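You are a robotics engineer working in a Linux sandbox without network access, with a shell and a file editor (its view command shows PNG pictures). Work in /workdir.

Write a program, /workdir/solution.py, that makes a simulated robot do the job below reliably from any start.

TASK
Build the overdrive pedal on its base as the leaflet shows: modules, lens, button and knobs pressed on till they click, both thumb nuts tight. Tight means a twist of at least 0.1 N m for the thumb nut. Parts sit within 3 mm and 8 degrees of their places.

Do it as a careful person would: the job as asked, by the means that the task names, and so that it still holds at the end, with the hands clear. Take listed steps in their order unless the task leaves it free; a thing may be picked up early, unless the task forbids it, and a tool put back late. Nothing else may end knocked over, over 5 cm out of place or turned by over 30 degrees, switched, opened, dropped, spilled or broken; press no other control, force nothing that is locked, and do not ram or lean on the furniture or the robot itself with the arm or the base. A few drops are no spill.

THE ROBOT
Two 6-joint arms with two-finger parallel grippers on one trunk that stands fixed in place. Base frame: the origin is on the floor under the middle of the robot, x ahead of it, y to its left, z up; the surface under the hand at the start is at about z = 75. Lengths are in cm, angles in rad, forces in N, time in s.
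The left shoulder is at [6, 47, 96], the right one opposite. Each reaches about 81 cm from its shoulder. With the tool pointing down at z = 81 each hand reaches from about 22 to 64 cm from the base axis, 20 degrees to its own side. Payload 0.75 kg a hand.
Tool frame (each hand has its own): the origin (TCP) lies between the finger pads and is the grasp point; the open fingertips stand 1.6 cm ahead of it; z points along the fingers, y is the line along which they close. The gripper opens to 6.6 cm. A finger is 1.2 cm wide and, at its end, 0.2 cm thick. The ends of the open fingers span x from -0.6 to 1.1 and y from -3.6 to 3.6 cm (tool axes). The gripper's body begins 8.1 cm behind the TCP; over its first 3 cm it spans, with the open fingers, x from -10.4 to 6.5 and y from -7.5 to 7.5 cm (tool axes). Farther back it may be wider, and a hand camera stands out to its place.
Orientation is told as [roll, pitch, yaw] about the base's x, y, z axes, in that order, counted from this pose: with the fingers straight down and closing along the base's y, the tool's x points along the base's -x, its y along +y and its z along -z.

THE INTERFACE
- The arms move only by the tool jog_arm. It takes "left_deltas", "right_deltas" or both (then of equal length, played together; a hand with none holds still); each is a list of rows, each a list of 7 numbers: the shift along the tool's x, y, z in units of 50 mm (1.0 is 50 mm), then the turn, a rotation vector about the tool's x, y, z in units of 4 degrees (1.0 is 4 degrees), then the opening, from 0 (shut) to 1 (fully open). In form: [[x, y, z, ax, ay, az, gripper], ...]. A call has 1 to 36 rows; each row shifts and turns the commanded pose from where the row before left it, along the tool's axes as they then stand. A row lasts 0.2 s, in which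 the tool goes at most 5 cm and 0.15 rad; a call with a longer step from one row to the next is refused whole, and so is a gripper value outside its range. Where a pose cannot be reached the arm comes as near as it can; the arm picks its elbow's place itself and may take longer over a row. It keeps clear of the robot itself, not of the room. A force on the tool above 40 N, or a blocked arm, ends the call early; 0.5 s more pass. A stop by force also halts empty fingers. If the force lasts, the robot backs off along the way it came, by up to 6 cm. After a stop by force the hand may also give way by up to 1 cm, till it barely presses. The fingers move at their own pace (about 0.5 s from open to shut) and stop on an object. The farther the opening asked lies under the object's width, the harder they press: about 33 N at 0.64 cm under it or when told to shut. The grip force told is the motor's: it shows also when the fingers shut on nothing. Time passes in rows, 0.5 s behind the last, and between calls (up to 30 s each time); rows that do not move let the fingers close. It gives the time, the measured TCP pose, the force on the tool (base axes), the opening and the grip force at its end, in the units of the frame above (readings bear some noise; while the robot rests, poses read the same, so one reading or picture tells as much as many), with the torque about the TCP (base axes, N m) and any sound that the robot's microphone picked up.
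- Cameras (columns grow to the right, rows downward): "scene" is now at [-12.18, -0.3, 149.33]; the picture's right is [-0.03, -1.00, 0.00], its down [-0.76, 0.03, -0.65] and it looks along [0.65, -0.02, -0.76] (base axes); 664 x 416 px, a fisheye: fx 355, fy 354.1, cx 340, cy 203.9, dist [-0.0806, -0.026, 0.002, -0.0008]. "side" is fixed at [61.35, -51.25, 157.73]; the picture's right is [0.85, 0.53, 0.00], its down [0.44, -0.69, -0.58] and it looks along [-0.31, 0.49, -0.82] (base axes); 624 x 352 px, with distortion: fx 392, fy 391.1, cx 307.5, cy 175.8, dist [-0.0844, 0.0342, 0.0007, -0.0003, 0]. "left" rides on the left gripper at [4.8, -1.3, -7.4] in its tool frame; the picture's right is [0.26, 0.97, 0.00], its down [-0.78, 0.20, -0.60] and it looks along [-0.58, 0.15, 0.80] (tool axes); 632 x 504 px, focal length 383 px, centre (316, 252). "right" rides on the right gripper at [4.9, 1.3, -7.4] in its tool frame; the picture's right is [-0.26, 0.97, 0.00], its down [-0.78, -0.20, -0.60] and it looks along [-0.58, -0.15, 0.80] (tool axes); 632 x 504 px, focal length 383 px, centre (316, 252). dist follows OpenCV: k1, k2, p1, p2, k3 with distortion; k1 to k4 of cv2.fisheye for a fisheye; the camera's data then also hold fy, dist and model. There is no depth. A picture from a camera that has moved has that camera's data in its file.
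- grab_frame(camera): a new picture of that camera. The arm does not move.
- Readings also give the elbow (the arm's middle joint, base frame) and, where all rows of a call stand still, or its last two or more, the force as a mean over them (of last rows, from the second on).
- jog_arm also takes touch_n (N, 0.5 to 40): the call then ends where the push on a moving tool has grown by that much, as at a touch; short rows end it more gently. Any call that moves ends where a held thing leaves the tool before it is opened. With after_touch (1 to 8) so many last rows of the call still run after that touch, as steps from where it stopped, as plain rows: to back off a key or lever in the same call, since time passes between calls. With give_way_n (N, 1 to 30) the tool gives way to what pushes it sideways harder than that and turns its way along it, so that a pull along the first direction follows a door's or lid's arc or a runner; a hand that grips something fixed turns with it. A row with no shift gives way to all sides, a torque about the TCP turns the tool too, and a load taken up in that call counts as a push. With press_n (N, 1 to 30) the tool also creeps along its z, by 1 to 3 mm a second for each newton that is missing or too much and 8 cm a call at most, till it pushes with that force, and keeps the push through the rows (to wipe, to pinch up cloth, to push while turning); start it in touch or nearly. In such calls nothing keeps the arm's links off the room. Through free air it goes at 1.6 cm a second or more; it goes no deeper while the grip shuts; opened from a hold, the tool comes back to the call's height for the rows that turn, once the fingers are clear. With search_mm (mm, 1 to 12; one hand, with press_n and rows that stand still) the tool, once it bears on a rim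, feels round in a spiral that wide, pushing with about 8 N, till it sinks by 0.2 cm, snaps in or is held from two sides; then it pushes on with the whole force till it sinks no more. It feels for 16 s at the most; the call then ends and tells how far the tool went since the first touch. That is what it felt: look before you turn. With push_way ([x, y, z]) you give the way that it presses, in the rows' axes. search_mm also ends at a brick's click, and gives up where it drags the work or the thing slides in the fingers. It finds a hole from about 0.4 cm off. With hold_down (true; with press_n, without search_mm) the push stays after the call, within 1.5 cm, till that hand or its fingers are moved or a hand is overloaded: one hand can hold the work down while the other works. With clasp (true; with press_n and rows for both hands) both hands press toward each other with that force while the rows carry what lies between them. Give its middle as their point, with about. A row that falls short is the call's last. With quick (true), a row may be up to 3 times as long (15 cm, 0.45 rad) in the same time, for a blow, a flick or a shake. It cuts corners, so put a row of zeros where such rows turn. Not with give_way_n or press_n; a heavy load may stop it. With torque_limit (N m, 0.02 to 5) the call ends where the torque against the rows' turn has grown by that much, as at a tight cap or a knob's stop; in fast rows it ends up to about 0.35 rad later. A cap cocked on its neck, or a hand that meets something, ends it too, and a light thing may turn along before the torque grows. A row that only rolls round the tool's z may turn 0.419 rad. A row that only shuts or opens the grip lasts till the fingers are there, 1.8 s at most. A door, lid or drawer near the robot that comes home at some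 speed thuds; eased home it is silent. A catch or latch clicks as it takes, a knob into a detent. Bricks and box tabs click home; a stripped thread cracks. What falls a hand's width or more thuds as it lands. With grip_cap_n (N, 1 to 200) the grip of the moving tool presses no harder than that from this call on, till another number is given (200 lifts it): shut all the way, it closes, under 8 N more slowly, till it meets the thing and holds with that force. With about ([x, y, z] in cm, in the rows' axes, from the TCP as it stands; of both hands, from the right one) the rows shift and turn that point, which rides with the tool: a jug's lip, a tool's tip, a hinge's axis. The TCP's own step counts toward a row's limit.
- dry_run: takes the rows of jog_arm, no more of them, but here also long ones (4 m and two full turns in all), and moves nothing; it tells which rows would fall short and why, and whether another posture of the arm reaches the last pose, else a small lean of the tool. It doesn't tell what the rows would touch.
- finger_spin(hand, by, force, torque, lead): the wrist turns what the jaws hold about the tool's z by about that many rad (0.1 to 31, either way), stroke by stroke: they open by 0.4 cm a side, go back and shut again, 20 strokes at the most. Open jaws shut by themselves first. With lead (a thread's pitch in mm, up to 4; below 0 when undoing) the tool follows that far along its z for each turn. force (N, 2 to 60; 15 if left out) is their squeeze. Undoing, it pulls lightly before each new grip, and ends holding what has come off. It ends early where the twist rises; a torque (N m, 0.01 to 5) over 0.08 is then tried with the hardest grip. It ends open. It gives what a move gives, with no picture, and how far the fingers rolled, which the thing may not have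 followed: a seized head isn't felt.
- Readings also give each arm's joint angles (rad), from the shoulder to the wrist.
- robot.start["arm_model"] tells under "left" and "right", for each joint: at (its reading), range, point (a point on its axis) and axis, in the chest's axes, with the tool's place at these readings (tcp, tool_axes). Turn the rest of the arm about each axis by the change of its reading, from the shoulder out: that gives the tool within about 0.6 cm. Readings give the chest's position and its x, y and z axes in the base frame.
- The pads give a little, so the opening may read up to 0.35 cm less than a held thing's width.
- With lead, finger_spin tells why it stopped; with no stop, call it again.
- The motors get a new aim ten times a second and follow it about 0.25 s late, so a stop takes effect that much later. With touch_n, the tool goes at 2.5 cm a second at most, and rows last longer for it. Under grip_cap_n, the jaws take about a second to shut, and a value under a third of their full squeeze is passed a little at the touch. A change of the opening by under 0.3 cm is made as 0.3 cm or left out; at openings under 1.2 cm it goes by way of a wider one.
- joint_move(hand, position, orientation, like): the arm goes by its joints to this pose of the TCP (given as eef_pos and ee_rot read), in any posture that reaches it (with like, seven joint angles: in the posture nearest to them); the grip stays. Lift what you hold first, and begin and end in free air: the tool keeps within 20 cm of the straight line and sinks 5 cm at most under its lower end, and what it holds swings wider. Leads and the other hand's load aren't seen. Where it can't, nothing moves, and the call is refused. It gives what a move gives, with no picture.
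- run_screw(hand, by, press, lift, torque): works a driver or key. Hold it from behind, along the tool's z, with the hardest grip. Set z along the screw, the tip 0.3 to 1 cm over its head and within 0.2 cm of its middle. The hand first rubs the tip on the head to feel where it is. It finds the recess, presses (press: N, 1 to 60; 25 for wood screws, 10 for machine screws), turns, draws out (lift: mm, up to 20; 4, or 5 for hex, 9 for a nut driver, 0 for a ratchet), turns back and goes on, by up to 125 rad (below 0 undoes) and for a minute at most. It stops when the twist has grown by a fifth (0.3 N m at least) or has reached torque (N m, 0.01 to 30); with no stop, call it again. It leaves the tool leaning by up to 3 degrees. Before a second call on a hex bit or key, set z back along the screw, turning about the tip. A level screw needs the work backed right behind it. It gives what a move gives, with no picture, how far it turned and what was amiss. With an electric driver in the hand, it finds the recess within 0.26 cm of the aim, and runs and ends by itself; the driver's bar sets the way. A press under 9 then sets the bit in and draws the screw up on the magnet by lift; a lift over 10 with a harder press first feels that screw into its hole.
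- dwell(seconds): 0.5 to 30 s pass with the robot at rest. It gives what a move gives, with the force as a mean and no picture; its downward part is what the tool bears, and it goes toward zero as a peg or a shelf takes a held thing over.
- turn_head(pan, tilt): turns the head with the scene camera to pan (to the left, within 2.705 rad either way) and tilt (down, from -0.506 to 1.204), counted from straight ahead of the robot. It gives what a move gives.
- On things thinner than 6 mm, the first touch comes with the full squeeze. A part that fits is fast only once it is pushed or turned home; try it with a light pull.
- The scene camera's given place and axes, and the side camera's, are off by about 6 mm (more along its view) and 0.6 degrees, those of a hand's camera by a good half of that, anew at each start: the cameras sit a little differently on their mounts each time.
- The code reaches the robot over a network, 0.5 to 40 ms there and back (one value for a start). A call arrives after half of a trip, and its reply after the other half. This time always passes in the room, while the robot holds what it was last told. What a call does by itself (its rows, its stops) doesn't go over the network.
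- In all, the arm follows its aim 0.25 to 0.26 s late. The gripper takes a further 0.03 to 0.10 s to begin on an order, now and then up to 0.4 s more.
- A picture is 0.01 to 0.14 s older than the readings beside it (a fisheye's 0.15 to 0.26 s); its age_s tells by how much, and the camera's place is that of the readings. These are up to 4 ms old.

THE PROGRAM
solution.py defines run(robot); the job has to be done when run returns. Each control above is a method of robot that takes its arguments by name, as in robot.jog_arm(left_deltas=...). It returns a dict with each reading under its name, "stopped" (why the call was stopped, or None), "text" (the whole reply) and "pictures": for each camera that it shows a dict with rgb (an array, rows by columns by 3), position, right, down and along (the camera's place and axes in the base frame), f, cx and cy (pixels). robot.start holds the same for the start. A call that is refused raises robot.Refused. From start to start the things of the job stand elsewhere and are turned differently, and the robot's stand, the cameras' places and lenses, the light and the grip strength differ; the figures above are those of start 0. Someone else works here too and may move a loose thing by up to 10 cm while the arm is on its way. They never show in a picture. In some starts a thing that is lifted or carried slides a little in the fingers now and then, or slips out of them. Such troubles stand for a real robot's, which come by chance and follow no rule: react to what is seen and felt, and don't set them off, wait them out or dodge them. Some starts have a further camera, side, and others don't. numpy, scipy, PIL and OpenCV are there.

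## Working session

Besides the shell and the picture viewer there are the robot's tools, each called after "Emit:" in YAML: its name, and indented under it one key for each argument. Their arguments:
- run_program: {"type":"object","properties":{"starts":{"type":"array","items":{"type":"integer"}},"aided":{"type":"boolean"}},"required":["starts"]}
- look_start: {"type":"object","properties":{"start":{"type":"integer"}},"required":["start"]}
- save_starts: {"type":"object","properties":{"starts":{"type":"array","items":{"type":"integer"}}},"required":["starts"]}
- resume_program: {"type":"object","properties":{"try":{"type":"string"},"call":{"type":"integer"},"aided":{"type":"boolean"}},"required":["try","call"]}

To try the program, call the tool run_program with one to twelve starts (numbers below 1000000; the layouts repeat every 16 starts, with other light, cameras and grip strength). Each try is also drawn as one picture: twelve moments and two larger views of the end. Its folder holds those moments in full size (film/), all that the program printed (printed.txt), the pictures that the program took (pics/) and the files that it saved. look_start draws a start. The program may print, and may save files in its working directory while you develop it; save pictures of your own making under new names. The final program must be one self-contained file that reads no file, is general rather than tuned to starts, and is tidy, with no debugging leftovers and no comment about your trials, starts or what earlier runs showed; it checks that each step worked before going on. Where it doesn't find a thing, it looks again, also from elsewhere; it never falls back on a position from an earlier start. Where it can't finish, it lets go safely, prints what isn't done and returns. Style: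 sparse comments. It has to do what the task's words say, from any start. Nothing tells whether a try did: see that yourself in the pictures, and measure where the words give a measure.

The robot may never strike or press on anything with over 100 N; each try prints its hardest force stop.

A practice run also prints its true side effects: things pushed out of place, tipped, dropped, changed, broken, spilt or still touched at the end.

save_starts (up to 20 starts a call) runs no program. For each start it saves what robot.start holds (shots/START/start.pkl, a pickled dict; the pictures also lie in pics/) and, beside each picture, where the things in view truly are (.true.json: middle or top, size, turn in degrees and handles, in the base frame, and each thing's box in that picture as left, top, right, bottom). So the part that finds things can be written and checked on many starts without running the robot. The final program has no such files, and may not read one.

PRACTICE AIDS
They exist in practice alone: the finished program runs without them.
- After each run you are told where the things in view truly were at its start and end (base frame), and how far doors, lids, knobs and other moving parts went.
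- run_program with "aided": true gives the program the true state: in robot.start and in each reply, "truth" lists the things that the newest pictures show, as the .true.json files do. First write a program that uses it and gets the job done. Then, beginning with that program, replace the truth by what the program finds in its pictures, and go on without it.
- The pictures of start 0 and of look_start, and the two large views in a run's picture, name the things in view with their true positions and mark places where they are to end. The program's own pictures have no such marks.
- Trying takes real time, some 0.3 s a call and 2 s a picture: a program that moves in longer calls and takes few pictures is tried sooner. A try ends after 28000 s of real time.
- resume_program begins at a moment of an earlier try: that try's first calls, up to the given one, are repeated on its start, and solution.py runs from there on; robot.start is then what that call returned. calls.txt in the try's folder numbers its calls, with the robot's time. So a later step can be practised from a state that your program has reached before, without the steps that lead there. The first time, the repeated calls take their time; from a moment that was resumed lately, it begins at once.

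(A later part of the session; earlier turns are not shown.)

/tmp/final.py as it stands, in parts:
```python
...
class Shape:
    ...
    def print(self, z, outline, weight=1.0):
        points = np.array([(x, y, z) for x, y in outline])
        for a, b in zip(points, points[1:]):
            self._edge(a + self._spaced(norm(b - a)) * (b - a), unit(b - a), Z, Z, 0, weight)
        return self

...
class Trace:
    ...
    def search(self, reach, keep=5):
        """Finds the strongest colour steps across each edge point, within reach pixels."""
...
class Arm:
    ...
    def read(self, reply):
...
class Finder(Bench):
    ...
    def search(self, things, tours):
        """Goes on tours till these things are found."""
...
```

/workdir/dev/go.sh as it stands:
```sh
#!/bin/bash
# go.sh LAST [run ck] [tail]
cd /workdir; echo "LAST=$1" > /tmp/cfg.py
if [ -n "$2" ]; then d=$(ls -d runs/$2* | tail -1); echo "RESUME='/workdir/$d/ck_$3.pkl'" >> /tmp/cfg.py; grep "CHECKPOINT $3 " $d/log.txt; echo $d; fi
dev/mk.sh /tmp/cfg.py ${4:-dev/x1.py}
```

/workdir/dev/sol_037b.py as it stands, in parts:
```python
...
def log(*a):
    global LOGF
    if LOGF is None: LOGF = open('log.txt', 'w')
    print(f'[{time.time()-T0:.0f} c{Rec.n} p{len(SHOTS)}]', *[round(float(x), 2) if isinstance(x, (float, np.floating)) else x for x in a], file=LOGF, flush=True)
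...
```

```bash
cd /workdir; sed -n 1,296p dev/src/d_arm.py
```

```text
# ---------------------------------------------------------------- the arms

class Trouble(Exception):
    """A step did not go as planned."""


class Lost(Trouble):
    """A part is not where it was thought to be."""

    def __init__(self, thing):
        super().__init__(f"the {thing.kind} went missing")
        self.thing = thing


def hand_pose(yaw, pitch=0.0):
    """Fingers down, the camera looking toward yaw; pitch swings the fingers that way."""
    return turn(Z * yaw) @ turn(Y * (np.pi - pitch))


class Arm:
    JOINTS = [0, 1, 3, 4, 5, 6]
    FRICTION = np.array([4.4, 11.5, 6.5, 2, 2, 3]) * 1e-3     # how far a joint trails its aim
    SAG = np.array([0, -7, -4.3, 0, 0, 0]) * 1e-3
    STIFFNESS = np.array([44, 182, 220, 28, 80, 10]) * 100   # N cm per rad
    GRAIN = np.repeat((0.01, 0.01 * DEG), 3)                 # what the robot rounds its rows to
    PLAY = np.array([1, 1, 1, 1.5, 2, 7]) * 1e-3
    WOBBLE = np.array([1, 1, 1.5, 1.5, 2, 3]) * 1e-3         # what the calibration cannot foresee
    # errors: joint offsets, bending under weight, play in the gears, the shoulder's and the flange's pose
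    USUAL = np.r_[np.zeros(6), 0, -0.008, -0.017, 0, -0.008, 0, -PLAY * (0.8, 0.5, 0.5, 0.5, 0.8, 0.9), np.zeros(12)]
    SPREAD = np.r_[0.02, 0.025, 0.03, 0.045, 0.045, 0.06, 1e-4, 0.008, 0.01, 0.012, 0.012, 0.01, PLAY * 0.5,
                   0.15, 0.15, 0.15, 0.006, 0.006, 0.002, 0.15, 0.1, 0.2, 0.005, 0.005, 0.005]

    def __init__(self, robot, name):
        self.robot, self.name, self.side = robot, name, 1 if name == "left" else -1
        model, start = robot.start["arm_model"][name], robot.start
        chest = axes_pose(start["chest position"], start["chest axes"])
        self.at, self.range = (np.array(model[key])[self.JOINTS] for key in ("at", "range"))
        self.pivots = apply(chest, np.array(model["point"])[self.JOINTS])
        self.axes = unit(np.array(model["axis"])[self.JOINTS] @ chest[:3, :3].T)
        self.flange = chest @ axes_pose(model["tcp"], model["tool_axes"])
        self.shoulder = self.pivots[1]
        links = np.diff(np.vstack([self.pivots[[1, 2, 4]], self.flange[:3, 3]]), axis=0)
        self.upper, self.fore, self.reach = norm(links, axis=1)
        self.zero = self.at - self.geometric(self.flange)
        self.errors, self.slack, self.trim = self.USUAL.copy(), np.zeros(6), np.eye(4)
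        self.q, self.opening, self.held, self.hold, self.clasp = self.at, 6.6, None, None, 0
        self.read(start)
        self.lag, self.friction, self.gain = self.SAG, self.FRICTION, 0.7
        self.aim, self.anchored, self.clicked, self.popped = self.q + self.lag, False, False, False
        picture = start["pictures"][name]
        camera = axes_pose(picture["position"], [picture[key] for key in ("right", "down", "along")])
        self.mount = inv(self.chain(self.q)[0]) @ camera
        self.balance = np.array([-0.12, -0.13])

    def chain(self, q):
        """The tool's pose as the motors tell it, and each joint's axis and a point on it."""
        T, axes, pivots = np.eye(4), np.empty((6, 3)), np.empty((6, 3))
        for i, (axis, pivot, angle) in enumerate(zip(self.axes, self.pivots, q - self.at)):
            axes[i], pivots[i] = T[:3, :3] @ axis, T[:3, :3] @ pivot + T[:3, 3]
            step = turn(axis * angle)
            step[:3, 3] = pivot - step[:3, :3] @ pivot
            T = T @ step
        return T @ self.flange, axes, pivots

    def tool(self, q=None, slack=None, errors=None):
        """Where the tool truly is."""
        q, slack = (self.q if q is None else q), (self.slack if slack is None else slack)
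        e = self.errors if errors is None else errors
        T, axes, pivots = self.chain(q)
        arm = apply(T, np.array([-1.5, 0, -10])) - pivots
        lever = (axes[:, 0] * arm[:, 1] - axes[:, 1] * arm[:, 0]) / 30
        T = self.chain(q + e[:6] + e[6:12] * lever + e[12:18] * slack)[0]
        T = shift(*self.shoulder) @ twist(e[18:24]) @ shift(*-self.shoulder) @ T @ twist(e[24:])
        return self.trim @ T if errors is None else T

    def wrist(self, T):
        return T[..., :3, 3] - self.reach * T[..., :3, 2] - self.shoulder

    def stretch(self, T):
        return norm(self.wrist(T))

    def geometric(self, T):
        """The joint angles of an ideal arm whose tool is at T."""
        wrist = self.wrist(T)
        d, a, b = np.clip(norm(wrist), 5, self.upper + self.fore - 0.01), self.upper, self.fore
        waist = np.arctan2(wrist[1], wrist[0])
        shoulder = np.arccos(wrist[2] / norm(wrist)) - np.arccos((a * a + d * d - b * b) / (2 * a * d))
        elbow = np.pi - np.arccos((a * a + b * b - d * d) / (2 * a * b))
        M = (turn(Z * waist) @ turn(Y * (shoulder + elbow))).T @ T
        roll, spin = np.arctan2(M[1, 2], M[0, 2]), np.arctan2(M[2, 1], -M[2, 0])
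        return np.array([-self.side * waist, shoulder, elbow, -self.side * roll, lean(M), -self.side * spin])

    def rough_joints(self, T):
        return self.geometric(T) + self.zero

    def reaches(self, T, stretch=58.8, spare=0.1):
        q, spare = self.rough_joints(T) - self.errors[:6], spare * np.array([1, 0.4, 1, 1, 1, 1])
        if not (24 < self.stretch(T) < stretch and q[4] > 0.3 and abs(q[3]) < 1.7
                and (q > self.range[:, 0] + spare).all() and (q < self.range[:, 1] - spare).all()):
            return False
        T = shift(*self.shoulder * (-1, 0, -1)) @ self.chain(q)[0]
        return (TRUNK.distance(apply(T, PALMS[self.side].points)) > 0.4
                and TRUNK.distance(apply(T, -self.reach * Z[None]), 7) > 6)

    def refine(self, T, q, pose_of):
        for _ in range(8):
            here, axes, pivots = self.chain(q)
            miss = gap(pose_of(q), T)
            J = np.vstack([np.cross(axes, here[:3, 3] - pivots).T, axes.T * 20])
            q = q + np.linalg.solve(J.T @ J + 1e-3 * np.eye(6), J.T @ (miss * (1, 1, 1, 20, 20, 20)))
            if norm(miss) < 1e-3:
                break
        return q

    def joints(self, T, slack=None):
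        T = shift(*unit(self.wrist(T)) * min(60 - self.stretch(T), 0)) @ T
        return self.refine(T, self.rough_joints(T) - self.errors[:6], lambda q: self.tool(q, slack))

    @property
    def bears(self):
        """Whether the tool presses down on something."""
        return self.force[2] > 8

    def read(self, reply):
        roll, pitch, yaw = reply[self.name + "_ee_rot"]
        T = shift(*reply[self.name + "_eef_pos"]) @ turn(Z * yaw) @ turn(Y * pitch) @ turn(X * roll) @ turn(Y * np.pi)
        q = np.array(reply[self.name + "_joint angles"])[self.JOINTS]
        self.q = (q + self.refine(T, q, lambda q: self.chain(q)[0])) / 2
        self.reply, self.width = reply, reply[self.name + "_grip_width"]
        self.force = np.array(reply[self.name + "_wrist_force"])
        self.torque = np.array(reply[self.name + "_ft_torque"])  # dev
        if self.held:
            self.held.pose = self.tool() @ self.hold

    def play(self, poses, aim, **options):
        """Plays one row for each pose on the way to this aim; tells whether the arm was stopped."""
        T, rows = self.chain(self.aim)[0], []
        for pose in poses:
            row = np.round(untwist(inv(T) @ pose) / self.GRAIN) * self.GRAIN
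            T = T @ twist(row)
            rows.append([*map(float, row / np.repeat((5, 4 * DEG), 3)), float(np.clip(self.opening / 6.6, 0, 1))])
        self.read(self.robot.jog_arm(**{self.name + "_deltas": rows}, **options))
        text, self.aim = self.reply["text"], self.refine(T, aim, lambda q: self.chain(q)[0])
        sounds = "".join(line for line in text.splitlines() if "heard" in line)
        self.clicked = (self.clicked or "snap" in sounds or "click" in sounds) and "pop" not in sounds
        self.popped |= "pop" in sounds
        stopped = bool(self.reply["stopped"]) or "out of reach" in text or abs(aim - self.q).max() > 0.25
        if stopped:
            self.aim, self.lag, self.gain = self.q, self.SAG, 0.7
        if self.held and self.width < self.clasp - 0.35:
            thing, self.held = self.held, None
            raise Lost(thing)
        return stopped

    def send(self, aims, **options):
        knots, aims = [self.aim] + list(aims), []
        for a, b in zip(knots, knots[1:]):
            step = gap(self.chain(a)[0], self.chain(b)[0])
            aims += list(np.linspace(a, b, int(max(norm(step[:3]) / 4.5, norm(step[3:]) / 0.135)) + 2)[1:])
        calls = [aims[i:i + 36] for i in range(0, len(aims), 36)]
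        return any(self.play([self.chain(q)[0] for q in call], call[-1], **options) for call in calls)

    def follow(self, path, pace=3.5, free=True, **options):
        """Goes through these joint angles, with the aim ahead by what friction takes, and eases out at the end."""
        knots, steps = [self.q] + list(path), []
        for a, b in zip(knots, knots[1:]):
            poses = [self.chain(a + (b - a) * t)[0] for t in np.linspace(0, 1, 7)]
            moves = np.array([gap(A, B) for A, B in zip(poses, poses[1:])])
            length, angle = norm(moves[:, :3], axis=1).max(), norm(moves[:, 3:], axis=1).max()
            n = int(6 * max(length / pace, angle / min(0.11, pace / 4))) + 1
            steps += [a + (b - a) * (i + 1) / n for i in range(n)]
        last = ([self.q] + steps)[-2]
        steps[-1:] = [last + (steps[-1] - last) * t for t in (0.55, 0.85, 1, 1)]
        start, before, aims, slack = self.q, self.q, [], self.slack
        side = np.clip((self.aim - self.q - self.lag) / self.friction, -1, 1) * (abs(steps[-1] - start) > 5e-4)
        for q in steps:
            side = np.clip(side + (q - before) / 5e-4, -1, 1)
            slack = np.clip(slack + (q - before) / self.PLAY, -1, 1)
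            aims.append(q + self.lag + side * self.friction)
            before = q
        stopped = self.send(aims, **options)
        small = len(path) == 1 and abs(self.q - start).max() <= 0.1
        self.slack = np.clip(self.slack + (self.q - start) / self.PLAY, -1, 1) if small else slack
        free = free and not stopped and not self.bears
        if free and abs(self.q - start).max() > 0.1 and abs(steps[-1] - self.q).max() > 0.03:
            # so wide a miss means that the robot's aim is not where it was thought to be
            log('  RESYNC', self.name, (steps[-1] - self.q) * 1e3, self.q)
            self.aim, self.lag, self.gain = self.q + self.SAG + side * self.friction, self.SAG, 0.5
        elif free:
            short = np.clip(steps[-1] - self.q, -0.04 * self.gain, 0.04 * self.gain) * (abs(side) == 1)
            MOVES.append((self.name, start, steps[-1], self.q, self.aim, side, len(steps), self.force, self.reply[self.name + "_ft_torque"]))  # dev
            self.lag = np.clip(self.lag + self.gain * short, self.SAG - 0.03, self.SAG + 0.03)
            if self.gain == 0.2:
                self.friction = np.clip(self.friction + 0.06 * short * side, 0.5 * self.FRICTION, 1.6 * self.FRICTION)
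            self.gain = max(self.gain / (1 + 0.6 * self.gain), 0.2)
        return stopped

    def line(self, T, pace=3.5, **options):
        here = self.tool()
        way = gap(here, T)
        n = int(max(norm(way[:3]) / 1.5, norm(way[3:]) / 0.1)) + 1
        return self.follow([self.joints(nudge(here, way * (i + 1) / n)) for i in range(n)], pace, **options)

    def settle(self, T, close=0.05, tries=9):
        """Creeps up on a pose till the readings agree with it, asking less with each try."""
        for close in close + 0.01 * np.arange(tries):
            miss = gap(self.tool(), T)
            near = norm(miss[:3] * (1, 1, 0.5)) < close and norm(miss[3:]) < close * 0.25
            if near or self.bears and miss[2] < 0:
                break
            goal = self.joints(T)
            self.follow([self.joints(T, np.clip(self.slack + (goal - self.q) / self.PLAY, -1, 1))])

    def roll(self, angle, pace, **options):
        """Turns the last joint alone."""
        T, angles = self.chain(self.aim)[0], np.linspace(0, angle, int(abs(angle) / pace) + 2)[1:]
        return self.play([T @ turn(Z * a) for a in angles], self.aim - self.side * angle * np.eye(6)[5], **options)

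    def relax(self):
        """Takes the strain off the joints, so that they stay where they are."""
        self.send([self.q + self.lag])

    def grip(self, opening, **options):
        self.opening = opening
        self.send([self.q + self.lag] * 2, **options)

    def push(self, forces, **options):
        """Presses straight down where the tool is, with one force for each row."""
        T, axes, pivots = self.chain(self.q)
        levers = -np.cross(axes, apply(T, np.array([PAD, 0, TIP])) - pivots)[:, 2]
        return self.send([self.q + self.lag + levers * force / self.STIFFNESS for force in forces], **options)

    def pieces(self, T, width):
        """The gripper's shapes and their poses."""
        return [(PALMS[self.side], T)] + [(shapes[s], T @ shift(0, s * width / 2, 0))
                                          for s in (1, -1) for shapes in (FINGERS, KNUCKLES)]

    def bones(self, q):
        pivots = self.chain(q)[2]
        return np.vstack([np.linspace(pivots[1], pivots[2], 7), np.linspace(pivots[2], pivots[4], 9)])


class Calibration:
    """Finds both arms' errors and the pedal's pose from sightings of the pedal."""

    def __init__(self, arms, pedal):
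        self.arms, self.guess, self.sightings = arms, pedal, []
        self.usual = np.r_[Arm.USUAL, Arm.USUAL, np.zeros(4)]
        self.spread = np.r_[Arm.SPREAD, Arm.SPREAD, 3, 3, 0.3, 0.1]
        self.x, self.cov = self.usual.copy(), np.diag(self.spread ** 2)

    def pedal(self, x=None):
        x = (self.x if x is None else x)[-4:]
        return nudge(self.guess, np.r_[x[:3], 0, 0, x[3]])

    def share(self, arm):
        return np.r_[np.arange(30) + 30 * self.arms.index(arm), 60:64]

    def expect(self, arm, q, slack, x):
        return inv(arm.tool(q, slack, x[:30]) @ arm.mount) @ self.pedal(x)

    def linear(self, arm, q, slack):
        x = self.x[self.share(arm)]
        back = inv(self.expect(arm, q, slack, x))
        J = np.zeros((6, len(self.x)))
        J[:, self.share(arm)] = slope(lambda y: untwist(back @ self.expect(arm, q, slack, y)), x)[1]
        wobble = J[:, self.share(arm)[:6]] * Arm.WOBBLE
        return J, wobble @ wobble.T + np.diag([0.03, 0.03, 0.03, 1e-3, 1e-3, 1e-3]) ** 2

    def doubt(self, arm):
        """The covariance of the pedal's pose as this arm's camera will see it now."""
        J, noise = self.linear(arm, arm.q, arm.slack)
        return noise / 4 if arm.anchored else (J @ self.cov @ J.T + noise) * 2

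    def add(self, arm, seen, info):
        error = inv(info / 6 + np.diag(np.repeat((5, 0.3), 3) ** -2.0))
        self.sightings.append([arm, arm.q, arm.slack, seen, error, None])
        few = len(self.sightings) < 20
        for sweep in range(3 if few else 1):
            H, push = np.diag(self.spread ** -2.0), (self.usual - self.x) / self.spread ** 2
            for sighting in self.sightings:
                arm, q, slack, seen, error, linear = sighting
                if linear is None or len(self.sightings) in (2, 5, 9, 14, 19):
                    sighting[5] = linear = self.linear(arm, q, slack)
                miss = untwist(inv(self.expect(arm, q, slack, self.x[self.share(arm)])) @ seen)
                weight = inv(linear[1] + error)
                if sweep or not few or sighting is not self.sightings[-1]:
                    weight = weight / max(1, miss @ weight @ miss / 15)
                H += linear[0].T @ weight @ linear[0]
                push += linear[0].T @ weight @ miss
            self.cov = inv(H)
            self.x = self.x + self.cov @ push
        for arm in self.arms:
            arm.errors = self.x[self.share(arm)[:30]]
```

```bash
cd /workdir; cat dev/mk.sh; cat dev/x1.py; ls dev/*.py | tr '\n' ' '; grep -n "def where" -A16 dev/*.py | head -40; grep -n "^STEPS" -A16 dev/src/*.py | cut -c1-170
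```

```text
#!/bin/bash
cd /workdir; cat dev/src/*.py dev/devhead.py "$@" > solution.py; python -m py_compile solution.py && wc -l solution.py
INSPECT, SEEN = (), []
_run, _carry, _ready = run, Builder.carry_out, Builder.get_ready
def carry_out(self, step):
    _carry(self, step); i = STEPS.index(step) + 1
    if i in INSPECT and i not in SEEN: SEEN.append(i); log('INSPECT'); self.inspect()
    checkpoint(self, str(i), done=i)
def get_ready(self):
    _ready(self); checkpoint(self, '0')
Builder.carry_out, Builder.get_ready = carry_out, get_ready
@guarded
def run(robot):
    if 'RESUME' not in globals():
        del STEPS[LAST:]
        return _run(Rec(robot))
    b, e = restore(RESUME, robot)
    for step in STEPS[e.get('done', 0):LAST]:
        b.persist(lambda: b.carry_out(step), 12)
dev/an1.py dev/an2.py dev/an3.py dev/an4.py dev/ba.py dev/base0.py dev/base1.py dev/devhead.py dev/dimfit.py dev/ed.py dev/final.py dev/final_049.py dev/fit_base.py dev/fit_big.py dev/fit_board.py dev/fit_cover.py dev/fit_finger.py dev/fit_knob.py dev/fit_small.py dev/kfit.py dev/kfit2.py dev/kfit3.py dev/kin.py dev/lib.py dev/mont.py dev/moved.py dev/off.py dev/ortho.py dev/shots.py dev/show.py dev/sol_034.py dev/sol_037.py dev/sol_037b.py dev/sol_040.py dev/sol_041.py dev/sol_042.py dev/sol_043.py dev/sol_048.py dev/t_acq.py dev/t_crop.py dev/t_drift.py dev/t_find.py dev/t_lay.py dev/t_loc.py dev/t_lock.py dev/t_mount.py dev/t_pin.py dev/t_plan.py dev/t_scene.py dev/t_sweep.py dev/t_ver.py dev/t_wide.py dev/v.py dev/vote.py dev/x1.py dev/x10.py dev/x2.py dev/x3.py dev/x4.py dev/x5.py dev/x6.py dev/x7.py dev/x8.py dev/x9.py dev/x_survey.py dev/devhead.py:82:def where(thing):
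dev/devhead.py-83-    n = 'module' if 'module' in thing.kind else thing.kind
dev/devhead.py-84-    c = [t for t in Rec.truth or [] if n in t['name'] and 'centre' in t]
dev/devhead.py-85-    if not c: return None
dev/devhead.py-86-    t = min(c, key=lambda t: norm(np.array(t['centre']) - thing.centre))
dev/devhead.py-87-    return ('T', t['centre'], t.get('yaw'), t.get('tilt'))
--
dev/sol_034.py:2069:def where(thing):
dev/sol_034.py-2070-    n = 'module' if 'module' in thing.kind else thing.kind
dev/sol_034.py-2071-    c = [t for t in Rec.truth or [] if n in t['name'] and 'centre' in t]
dev/sol_034.py-2072-    if not c: return None
dev/sol_034.py-2073-    t = min(c, key=lambda t: norm(np.array(t['centre']) - thing.centre))
dev/sol_034.py-2074-    return ('T', t['centre'], t.get('yaw'), t.get('tilt'))
dev/sol_034.py-2075-LAST=17
dev/sol_034.py-2076-@guarded
dev/sol_034.py-2077-def run(robot):
dev/sol_034.py-2078-    if 'RESUME' in globals():
dev/sol_034.py-2079-        b, e = restore(RESUME, robot); first = e.get('done', 0)
dev/sol_034.py-2080-    else:
dev/sol_034.py-2081-        b = Builder(Rec(robot)); b.survey(b.calibrate()); first = 0; checkpoint(b, '0')
dev/sol_034.py-2082-    for i in range(first, LAST):
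dev/sol_034.py-2083-        b.carry_out(STEPS[i])
dev/sol_034.py-2084-        checkpoint(b, str(i + 1), done=i + 1)
--
dev/sol_037.py:2168:def where(thing):
dev/sol_037.py-2169-    n = 'module' if 'module' in thing.kind else thing.kind
dev/sol_037.py-2170-    c = [t for t in Rec.truth or [] if n in t['name'] and 'centre' in t]
dev/sol_037.py-2171-    if not c: return None
dev/sol_037.py-2172-    t = min(c, key=lambda t: norm(np.array(t['centre']) - thing.centre))
dev/sol_037.py-2173-    return ('T', t['centre'], t.get('yaw'), t.get('tilt'))
dev/sol_037.py-2174-LAST=17
dev/sol_037.py-2175-_run, _carry, _ready = run, Builder.carry_out, Builder.get_ready
dev/sol_037.py-2176-def carry_out(self, step):
dev/sol_037.py-2177-    _carry(self, step); i = STEPS.index(step) + 1; checkpoint(self, str(i), done=i)
dev/sol_037.py-2178-def get_ready(self):
dev/sol_037.py-2179-    _ready(self); checkpoint(self, '0')
dev/sol_037.py-2180-Builder.carry_out, Builder.get_ready = carry_out, get_ready
dev/sol_037.py-2181-@guarded
dev/sol_037.py-2182-def run(robot):
dev/sol_037.py-2183-    if 'RESUME' not in globals():
dev/src/b_parts.py:178:STEPS = [*(Step("long spacer", x, 0, POST_TOP) for x in POSTS),
dev/src/b_parts.py-179-         Step("battery", 0, 0, 0.54),
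dev/src/b_parts.py-180-         Step("board", 0, BOARD_Z, POST_TOP),
dev/src/b_parts.py-181-         *(Step(paint + " module", x, BOARD_Z + 0.16, BOARD_Z + 0.46, "board", halt=0.1)
dev/src/b_parts.py-182-           for paint, x in SOCKETS.items()),
dev/src/b_parts.py-183-         *(Step("short spacer", x, BOARD_Z + 0.16, POST_TOP) for x in POSTS),
dev/src/b_parts.py-184-         Step("cover", 0, 0, 1.6, over=BOARD_Z + 3.78),
dev/src/b_parts.py-185-         *(Step("nut", x, COVER_TOP, POST_TOP, halt=0.5) for x in POSTS),
dev/src/b_parts.py-186-         Step("button", SWITCH, BOARD_Z + 3.0, BOARD_Z + 3.78, "board", halt=0.1),
dev/src/b_parts.py-187-         Step("lens", LAMP, COVER_TOP, 4.57, "cover", halt=0.1),
dev/src/b_parts.py-188-         *(Step("knob", x, COVER_TOP + 0.14, BOARD_Z + 3.37, "board", halt=0.15) for x in POTS)]
```

```bash
cd /workdir; for d in runs/04[0-368]_*; do [ -f $d/log.txt ] || continue; python - $d <<'E'
import sys,re
t=open(sys.argv[1]+'/log.txt').read().replace('np.float64','')
out=[]
for blk in t.split('stance')[1:]:
    pitch=blk.split()[1]
    P=[];F=[]
    for l in blk.splitlines():
        if ' stroke ' in l:
            m=re.search(r"\('T', \[(.*?)\]",l)
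            v=re.findall(r'\[([^\[\]]*)\]',l)
            if m: P.append([float(x.strip('() ')) for x in m.group(1).split(',')])
            F.append([float(x) for x in v[3].split()])
    if P:
        import numpy as np
        P=np.array(P);F=np.array(F);d=(P[-2:].mean(0)-P[0])[:2]*10
        out.append('p%2d d(%4.1f %4.1f) F(%4.1f %4.1f)'%(float(pitch),*d,*np.median(F,0)[:2])+('*' if np.hypot(*d)>1.6 else ' '))
if any('*' in o or 'p 0' not in o for o in out): print(sys.argv[1][5:],' | '.join(out))
E
done
```

```text
040_start20 p 0 d( 0.0  0.0) F( 0.1 -0.3)  | p15 d( 0.0  0.5) F(-1.7 -2.4) 
040_start38 p 0 d( 0.0  1.0) F( 0.3 -0.6)  | p30 d(-0.5  1.0) F(-5.0  4.0) 
040_start44 p 0 d( 0.0  0.0) F(-0.1 -0.3)  | p35 d( 0.0  0.5) F(-5.5  3.9) 
040_start45 p 0 d(-1.0 -0.5) F( 0.3 -0.4)  | p15 d( 0.0  0.5) F(-4.2  4.0) 
041_start52 p 0 d( 0.0  0.0) F( 0.5 -0.6)  | p15 d( 0.0 -1.0) F(-2.4 -3.7) 
041_start54 p 0 d( 0.0  0.0) F( 0.1  0.1)  | p30 d( 0.0  0.0) F(-5.8  4.8) 
041_start60 p 0 d( 0.0 -0.5) F( 0.6 -0.3)  | p35 d( 0.0  0.0) F(-5.3  3.7) 
041_start61 p 0 d( 0.0  0.0) F( 0.2 -0.7)  | p15 d( 0.0  1.0) F(-3.4  3.3) 
042_start68 p 0 d( 0.0  0.0) F(-0.1 -0.1)  | p15 d(-1.0  0.0) F(-2.3 -3.5) 
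042_start70 p 0 d(-0.5 -1.0) F( 0.2 -0.2)  | p30 d( 0.0  0.0) F(-6.0  5.1) 
042_start76 p 0 d( 0.0  0.0) F( 0.6 -0.4)  | p35 d( 0.0  1.5) F(-5.7  4.2) 
042_start77 p 0 d( 1.0 -0.5) F( 0.3 -0.2)  | p15 d(-0.5  0.0) F(-5.1  4.6) 
043_start84 p 0 d( 0.0  0.0) F( 0.4 -0.6)  | p15 d( 0.0  0.0) F(-2.5 -3.6) 
043_start86 p 0 d( 0.0  1.0) F( 0.5 -0.5)  | p30 d(-0.5  0.0) F(-6.2  5.5) 
046_start116 p 0 d( 0.0 -0.5) F( 0.1  0.1)  | p15 d( 0.0  0.0) F(-2.2 -3.4) 
046_start118 p 0 d( 1.0 -0.5) F( 0.2 -0.2)  | p30 d( 0.0  0.5) F(-6.4  5.4) 
048_start125 p 0 d( 0.0  0.0) F( 0.5 -0.3)  | p15 d(-0.5 -0.5) F(-3.7  4.2) 
048_start132 p 0 d( 0.0  0.5) F(-0.1 -0.6)  | p15 d( 0.0  0.0) F(-2.8 -3.7) 
048_start134 p 0 d( 0.0  0.0) F( 0.6 -0.8)  | p30 d( 0.0  0.5) F(-5.4  3.8) 
```

```bash
cd /workdir/runs/050_start230; awk '$2>1150 && $2<1760 {if($4=="jog_arm"){n++; if(!s)s=$1":"int($2); e=$1":"int($2)} else {if(n)printf "[%s..%s] ",s,e; n=0;s=""; printf "G%s ",$1}}' calls.txt | fold -w 200; echo; ls pics/*.png | xargs -n1 basename | sort -n | tail -125 | sed 's/.png//' | tr '\n' ' '; cat pics/$(ls pics | sort -n | grep json | tail -1)
```

```text
[697:1151..701:1164] G702 [703:1166..703:1166] G704 [705:1167..711:1176] G712 [713:1180..714:1184] G715 G716 [717:1187..717:1187] G718 G719 [720:1191..720:1191] G721 G722 [723:1193..723:1193] G724 G72
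5 [726:1194..727:1196] G728 G729 [730:1201..731:1203] G732 [733:1205..783:1316] G784 [785:1317..785:1317] G786 [787:1319..793:1327] G794 [795:1330..796:1335] G797 G798 [799:1337..799:1337] G800 G801 [
802:1342..802:1342] G803 G804 [805:1344..805:1344] G806 G807 [808:1345..809:1347] G810 G811 [812:1352..813:1355] G814 [815:1357..925:1637] G926 [927:1642..927:1642] G928 [929:1645..951:1701] G952 [953
:1702..953:1702] G954 [955:1704..962:1713] G963 [964:1719..965:1724] G966 G967 [968:1726..968:1726] G969 G970 [971:1731..971:1731] G972 G973 [974:1737..974:1737] G975 G976 [977:1743..977:1743] G978 G9
79 [980:1749..980:1749] G981 G982 [983:1755..983:1755] G984 G985 
726_left 727_right 729_left 730_right 734_left 735_right 738_left 739_right 742_right 744_right 748_right 750_right 756_left 758_left 766_left 770_left 771_right 773_left 774_right 776_left 777_right 779_left 780_right 783_left 784_right 787_left 840_right 843_right 851_right 854_right 855_left 857_right 858_left 860_right 861_left 863_right 864_left 867_right 868_left 871_left 987_left 989_left 1013_right 1015_right 1024_right 1028_right 1029_left 1031_right 1032_left 1034_right 1035_left 1037_right 1038_left 1040_right 1041_left 1043_right 1044_left 1046_right 1047_left 1051_right 1052_left 1058_right 1059_left 1075_right 1077_right 1084_right 1086_right 1095_left 1097_left 1104_left 1107_left 1108_right 1110_left 1111_right 1113_left 1114_right 1115_left 1116_right 1125_right 1127_right 1134_right 1137_right 1146_left 1148_left 1159_left 1162_left 1163_right 1165_left 1166_right 1168_left 1169_right 1171_left 1172_right 1174_left 1175_right 1184_right 1186_right 1195_right 1197_right 1204_left 1206_left 1217_left 1220_left 1221_right 1223_left 1224_right 1226_left 1227_right 1229_left 1230_right 1232_left 1233_right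 1235_left 1236_right 1244_right 1246_right 1254_right 1257_right 1258_left 1260_right 1261_left 1263_right 1264_left 1266_right 1267_left {"position": [52.75, 26.56, 91.6], "right": [0.982, -0.0711, -0.1752], "down": [0.1475, -0.2911, 0.9452], "along": [-0.1182, -0.954, -0.2754], "f": 383.0, "cx": 316.0, "cy": 252.0, "age_s": 0.101}
```

```bash
cd /workdir/runs/050_start230; python - <<'E'
import cv2,numpy as np
ims=[]
for n in ('871_left','987_left','989_left'):
    im=cv2.rotate(cv2.imread(f'pics/{n}.png'),cv2.ROTATE_180);cv2.putText(im,n,(3,14),0,.5,(0,255,255),1);ims.append(cv2.resize(im,None,fx=.8,fy=.8))
cv2.imwrite('/tmp/a.png',np.hstack(ims))
E
awk '$1>=815 && $1<=953 {printf "%s:%.1f ", $1,$2-p} {p=$2}' calls.txt | fold -w 200; for n in 871 987 989; do cat pics/${n}_left.json; echo; done
```

```text
815:1.9 816:3.3 817:1.4 818:1.3 819:1.3 820:1.0 821:5.6 822:0.9 823:5.6 824:1.3 825:1.3 826:1.3 827:1.4 828:6.4 829:0.9 830:5.6 831:1.3 832:1.3 833:1.3 834:1.0 835:5.9 836:0.9 837:5.6 838:1.3 839:1.3 
840:1.4 841:0.9 842:5.9 843:0.9 844:5.6 845:1.3 846:1.3 847:1.3 848:1.0 849:5.9 850:0.9 851:5.6 852:1.3 853:1.3 854:1.4 855:0.9 856:6.3 857:0.9 858:5.6 859:1.3 860:1.3 861:1.4 862:0.9 863:6.7 864:0.9 
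865:5.6 866:1.3 867:1.3 868:1.3 869:1.0 870:6.7 871:0.9 872:5.6 873:1.3 874:1.3 875:1.3 876:0.9 877:6.0 878:0.9 879:5.6 880:1.3 881:1.3 882:0.9 883:6.4 884:0.9 885:5.5 886:1.3 887:1.4 888:1.3 889:0.9 
890:6.0 891:0.9 892:5.5 893:1.3 894:1.4 895:0.9 896:6.3 897:1.0 898:5.5 899:1.3 900:1.3 901:1.0 902:5.9 903:0.9 904:5.6 905:1.3 906:0.9 907:6.0 908:0.9 909:5.5 910:1.4 911:0.9 912:6.3 913:0.9 914:5.6 
915:1.4 916:0.9 917:6.0 918:0.9 919:5.5 920:1.3 921:1.4 922:1.3 923:0.9 924:0.9 925:2.0 926:0.0 927:4.7 928:0.0 929:2.6 930:3.3 931:0.9 932:5.6 933:0.9 934:5.5 935:1.0 936:3.6 937:0.9 938:3.4 939:1.3 
940:0.9 941:9.2 942:0.9 943:3.3 944:1.4 945:1.3 946:0.9 947:1.0 948:1.4 949:1.9 950:4.3 951:3.2 952:0.0 953:1.7 {"position": [41.84, 5.85, 88.56], "right": [0.506, 0.8417, -0.1883], "down": [0.4416, -0.0652, 0.8948], "along": [0.741, -0.536, -0.4047], "f": 383.0, "cx": 316.0, "cy": 252.0, "age_s": 0.091}
{"position": [40.72, -3.6, 91.44], "right": [-0.502, 0.8354, -0.2236], "down": [0.2907, 0.4066, 0.8661], "along": [0.8145, 0.3698, -0.447], "f": 383.0, "cx": 316.0, "cy": 252.0, "age_s": 0.076}
{"position": [41.29, 5.76, 89.36], "right": [0.4968, 0.843, -0.2062], "down": [0.4314, -0.0337, 0.9015], "along": [0.7531, -0.5368, -0.3805], "f": 383.0, "cx": 316.0, "cy": 252.0, "age_s": 0.071}
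```

View /tmp/a.png

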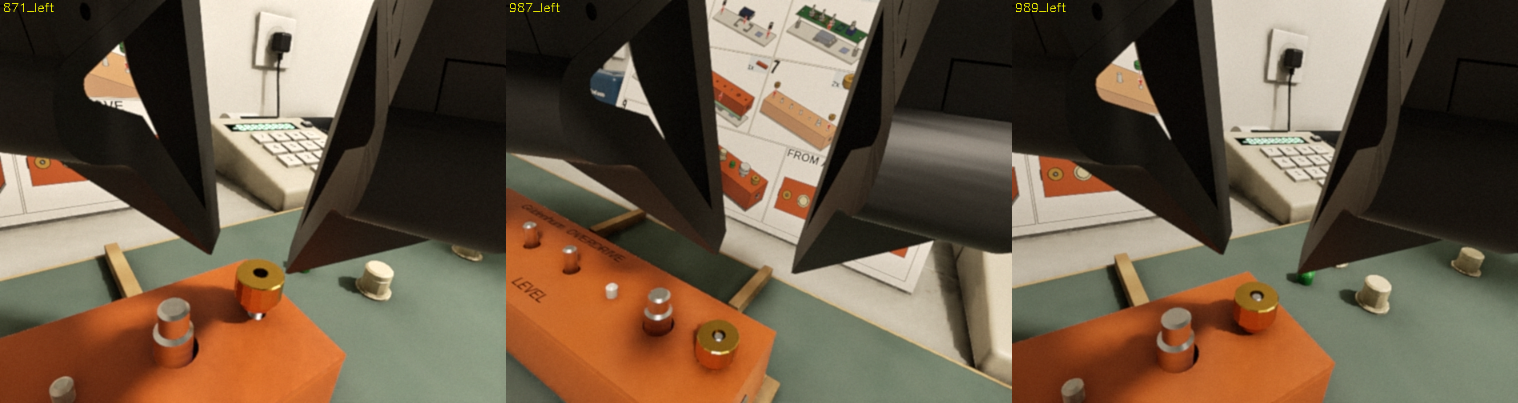

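```bash
cd /workdir; cp -r dev/src dev/src_ctx13; dev/go.sh 13
```

```text
2453 solution.py
```

Emit:
run_program:
  starts: [230,208,237]
  aided: true

```text
start 230: the program ran to its end; ended at 1740 s after 985 calls; force stops 0; side effects: none; picture: runs/051_start230/film.png
truly, at the start (base frame, cm): block battery middle [42.3, -11.9, 76.7], turned 95.0 degrees; long spacer middle [38.4, 20.8, 76.8], turned 51.0 degrees; long spacer middle [38.3, -0.3, 76.8], turned 36.0 degrees; pedal circuit board middle [57.0, 10.0, 78.8], turned -90.0 degrees; short spacer middle [36.5, 8.6, 75.6], turned 94.0 degrees; short spacer middle [49.9, 37.3, 76.7], turned -149.0 degrees; pedal cover middle [59.4, 41.9, 78.2], turned 93.0 degrees; tone module middle [48.2, -15.8, 76.5], turned -143.0 degrees; tone module middle [51.7, -17.4, 76.5], turned -61.0 degrees; tone module middle [58.1, -4.4, 76.5], turned 95.0 degrees; thumb nut middle [54.8, -4.1, 76.5], turned 93.0 degrees; thumb nut middle [47.6, -5.3, 76.5], turned 58.0 degrees; lamp lens middle [52.8, -7.8, 76.4], turned -98.0 degrees; foot button middle [56.4, -31.0, 76.5], turned 121.0 degrees; pedal knob middle [53.7, -11.9, 76.8], turned 10.0 degrees; pedal knob middle [47.7, -22.0, 76.8], turned 178.0 degrees
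truly, at the end (base frame, cm): block battery middle [47.7, 10.0, 77.2], turned -90.0 degrees; long spacer middle [47.7, 19.5, 77.3], turned 67.0 degrees; long spacer middle [47.7, 0.5, 77.3], turned 51.0 degrees; pedal circuit board middle [47.6, 10.1, 80.2], turned -90.0 degrees; short spacer middle [47.6, 0.5, 79.2], turned 160.0 degrees; pedal cover middle [47.6, 10.1, 78.7], turned -90.0 degrees; tone module middle [47.6, 14.8, 79.2], turned 90.0 degrees; tone module middle [47.6, 11.4, 79.2], turned -90.0 degrees; tone module middle [47.6, 6.9, 79.2], turned -90.0 degrees; thumb nut middle [47.7, 19.5, 81.0], turned 76.0 degrees; thumb nut middle [47.7, 0.5, 81.0], turned 20.0 degrees; lamp lens middle [52.8, -7.8, 76.4], turned -98.0 degrees; foot button middle [47.6, 3.7, 81.9], turned 152.0 degrees; pedal knob middle [53.7, -11.9, 76.8], turned 10.0 degrees; pedal knob middle [47.7, -22.0, 76.8], turned 178.0 degrees; pedal knob middle [48.9, -10.5, 76.8], turned -43.0 degrees
truly, parts that move: adding machine zero key slides from 0 (shut) to 3 (open) mm: -0 at the start, -0 to -0 on the way, -0 at the end; adding machine total key slides from 0 (shut) to 3 (open) mm: -0 at the start, -0 to -0 on the way, -0 at the end
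Trying again, as the yellow module did not click.
Trying again, as the blue module did not click.
The pedal is built.
2623 s; cpu 159 MB 259

start 208: the program ran to its end; ended at 1478 s after 899 calls; force stops 1, the hardest at 40 N; side effects: none; picture: runs/051_start208/film.png
truly, at the start (base frame, cm): block battery middle [35.0, -25.1, 76.7], turned -85.0 degrees; long spacer middle [34.1, 17.0, 76.8], turned 104.0 degrees; long spacer middle [40.4, 36.5, 76.8], turned 125.0 degrees; pedal circuit board middle [52.0, 5.0, 78.8], turned -90.0 degrees; short spacer middle [37.0, 15.4, 76.7], turned -59.0 degrees; short spacer middle [46.1, 34.3, 76.7], turned -54.0 degrees; pedal cover middle [51.8, 30.5, 78.2], turned -90.0 degrees; tone module middle [53.4, -18.2, 76.5], turned 93.0 degrees; tone module middle [53.8, -21.0, 76.6], turned -96.0 degrees; tone module middle [44.3, -25.2, 76.5], turned 1.0 degrees; thumb nut middle [44.2, -15.0, 76.5], turned -47.0 degrees; thumb nut middle [53.7, -14.7, 76.5], turned 18.0 degrees; lamp lens middle [42.5, -19.2, 76.4], turned -23.0 degrees; foot button middle [44.3, -31.6, 76.5], turned 173.0 degrees; pedal knob middle [49.5, -10.4, 76.8], turned 159.0 degrees; pedal knob middle [48.5, -15.8, 76.8], turned 88.0 degrees
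truly, at the end (base frame, cm): block battery middle [42.6, 4.9, 77.2], turned -90.0 degrees; long spacer middle [42.6, 14.4, 77.3], turned 101.0 degrees; pedal circuit board middle [42.7, 5.0, 80.2], turned -90.0 degrees; short spacer middle [42.7, 14.4, 79.2], turned -81.0 degrees; pedal cover middle [42.6, 5.0, 78.7], turned -90.0 degrees; tone module middle [42.7, 9.7, 79.2], turned -90.0 degrees; tone module middle [42.7, 6.3, 79.2], turned -90.0 degrees; tone module middle [42.7, 1.8, 79.2], turned -90.0 degrees; thumb nut middle [42.7, 14.5, 81.0], turned -69.0 degrees; thumb nut middle [42.7, -4.5, 81.0], turned 29.0 degrees; lamp lens middle [42.5, -19.2, 76.4], turned -23.0 degrees; foot button middle [42.7, -1.4, 81.9], turned -171.0 degrees; pedal knob middle [49.5, -10.4, 76.8], turned 159.0 degrees; pedal knob middle [48.5, -15.8, 76.8], turned 88.0 degrees; pedal knob middle [53.5, -24.9, 76.8], turned 104.0 degrees; letter middle [46.8, -50.0, 75.2], turned -178.0 degrees
truly, parts that move: adding machine zero key slides from 0 (shut) to 3 (open) mm: -0 at the start, -0 to -0 on the way, -0 at the end; adding machine total key slides from 0 (shut) to 3 (open) mm: -0 at the start, -0 to -0 on the way, -0 at the end; adding machine one key slides from 0 (shut) to 3 (open) mm: -0 at the start, -0 to -0 on the way, -0 at the end; label printer print key slides from 0 (shut) to 3 (open) mm: -0 at the start, -0 to -0 on the way, -0 at the end
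Trying again, as the long spacer went missing.
Trying again, as the red module did not click.
The pedal is built.
2108 s; cpu 151 MB 269

start 237: the program ran to its end; ended at 2162 s after 1153 calls; force stops 0; side effects: none; picture: runs/051_start237/film.png
truly, at the start (base frame, cm): block battery middle [39.3, -17.5, 76.7], turned -77.0 degrees; long spacer middle [34.1, 14.5, 76.8], turned 149.0 degrees; long spacer middle [46.8, 34.1, 76.8], turned -89.0 degrees; pedal circuit board middle [52.0, 10.0, 78.8], turned -90.0 degrees; short spacer middle [33.8, 25.5, 76.7], turned -98.0 degrees; short spacer middle [50.2, 25.4, 76.7], turned 109.0 degrees; pedal cover middle [44.0, 42.6, 78.2], turned 160.0 degrees; tone module middle [52.4, -12.4, 76.5], turned 144.0 degrees; tone module middle [50.0, -20.1, 76.5], turned 177.0 degrees; tone module middle [53.4, -7.6, 76.5], turned -100.0 degrees; thumb nut middle [44.0, -20.9, 76.5], turned -132.0 degrees; thumb nut middle [44.0, -9.2, 76.5], turned -82.0 degrees; lamp lens middle [53.8, -21.0, 76.4], turned -90.0 degrees; foot button middle [47.7, -26.7, 76.5], turned -77.0 degrees; pedal knob middle [45.8, -5.4, 76.8], turned 6.0 degrees; pedal knob middle [47.7, -11.4, 76.8], turned -90.0 degrees
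truly, at the end (base frame, cm): block battery middle [42.7, 10.0, 77.2], turned -90.0 degrees; long spacer middle [42.7, 0.4, 77.3], turned -121.0 degrees; pedal circuit board middle [42.7, 10.0, 80.2], turned -90.0 degrees; short spacer middle [42.7, 0.5, 79.2], turned -126.0 degrees; short spacer middle [42.8, 19.4, 79.2], turned 71.0 degrees; pedal cover middle [42.7, 10.0, 78.7], turned -91.0 degrees; tone module middle [42.7, 14.7, 79.2], turned 90.0 degrees; tone module middle [42.7, 11.3, 79.2], turned 90.0 degrees; tone module middle [42.7, 6.8, 79.2], turned 90.0 degrees; thumb nut middle [42.7, 0.5, 81.0], turned -156.0 degrees; thumb nut middle [42.8, 19.5, 81.0], turned -100.0 degrees; lamp lens middle [53.8, -21.0, 76.4], turned -90.0 degrees; foot button middle [42.7, 3.6, 81.9], turned -45.0 degrees; pedal knob middle [45.8, -5.4, 76.8], turned 6.0 degrees; pedal knob middle [47.7, -11.4, 76.8], turned -90.0 degrees; pedal knob middle [45.2, -16.8, 76.8], turned 47.0 degrees
Trying again, as the red module did not click.
Trying again, as the yellow module did not click.
Trying again, as the yellow module went missing.
Trying again, as the yellow module did not click.
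Trying again, as the blue module did not click.
Trying again, as the blue module went missing.
The pedal is built.
3285 s; cpu 183 MB 277
```

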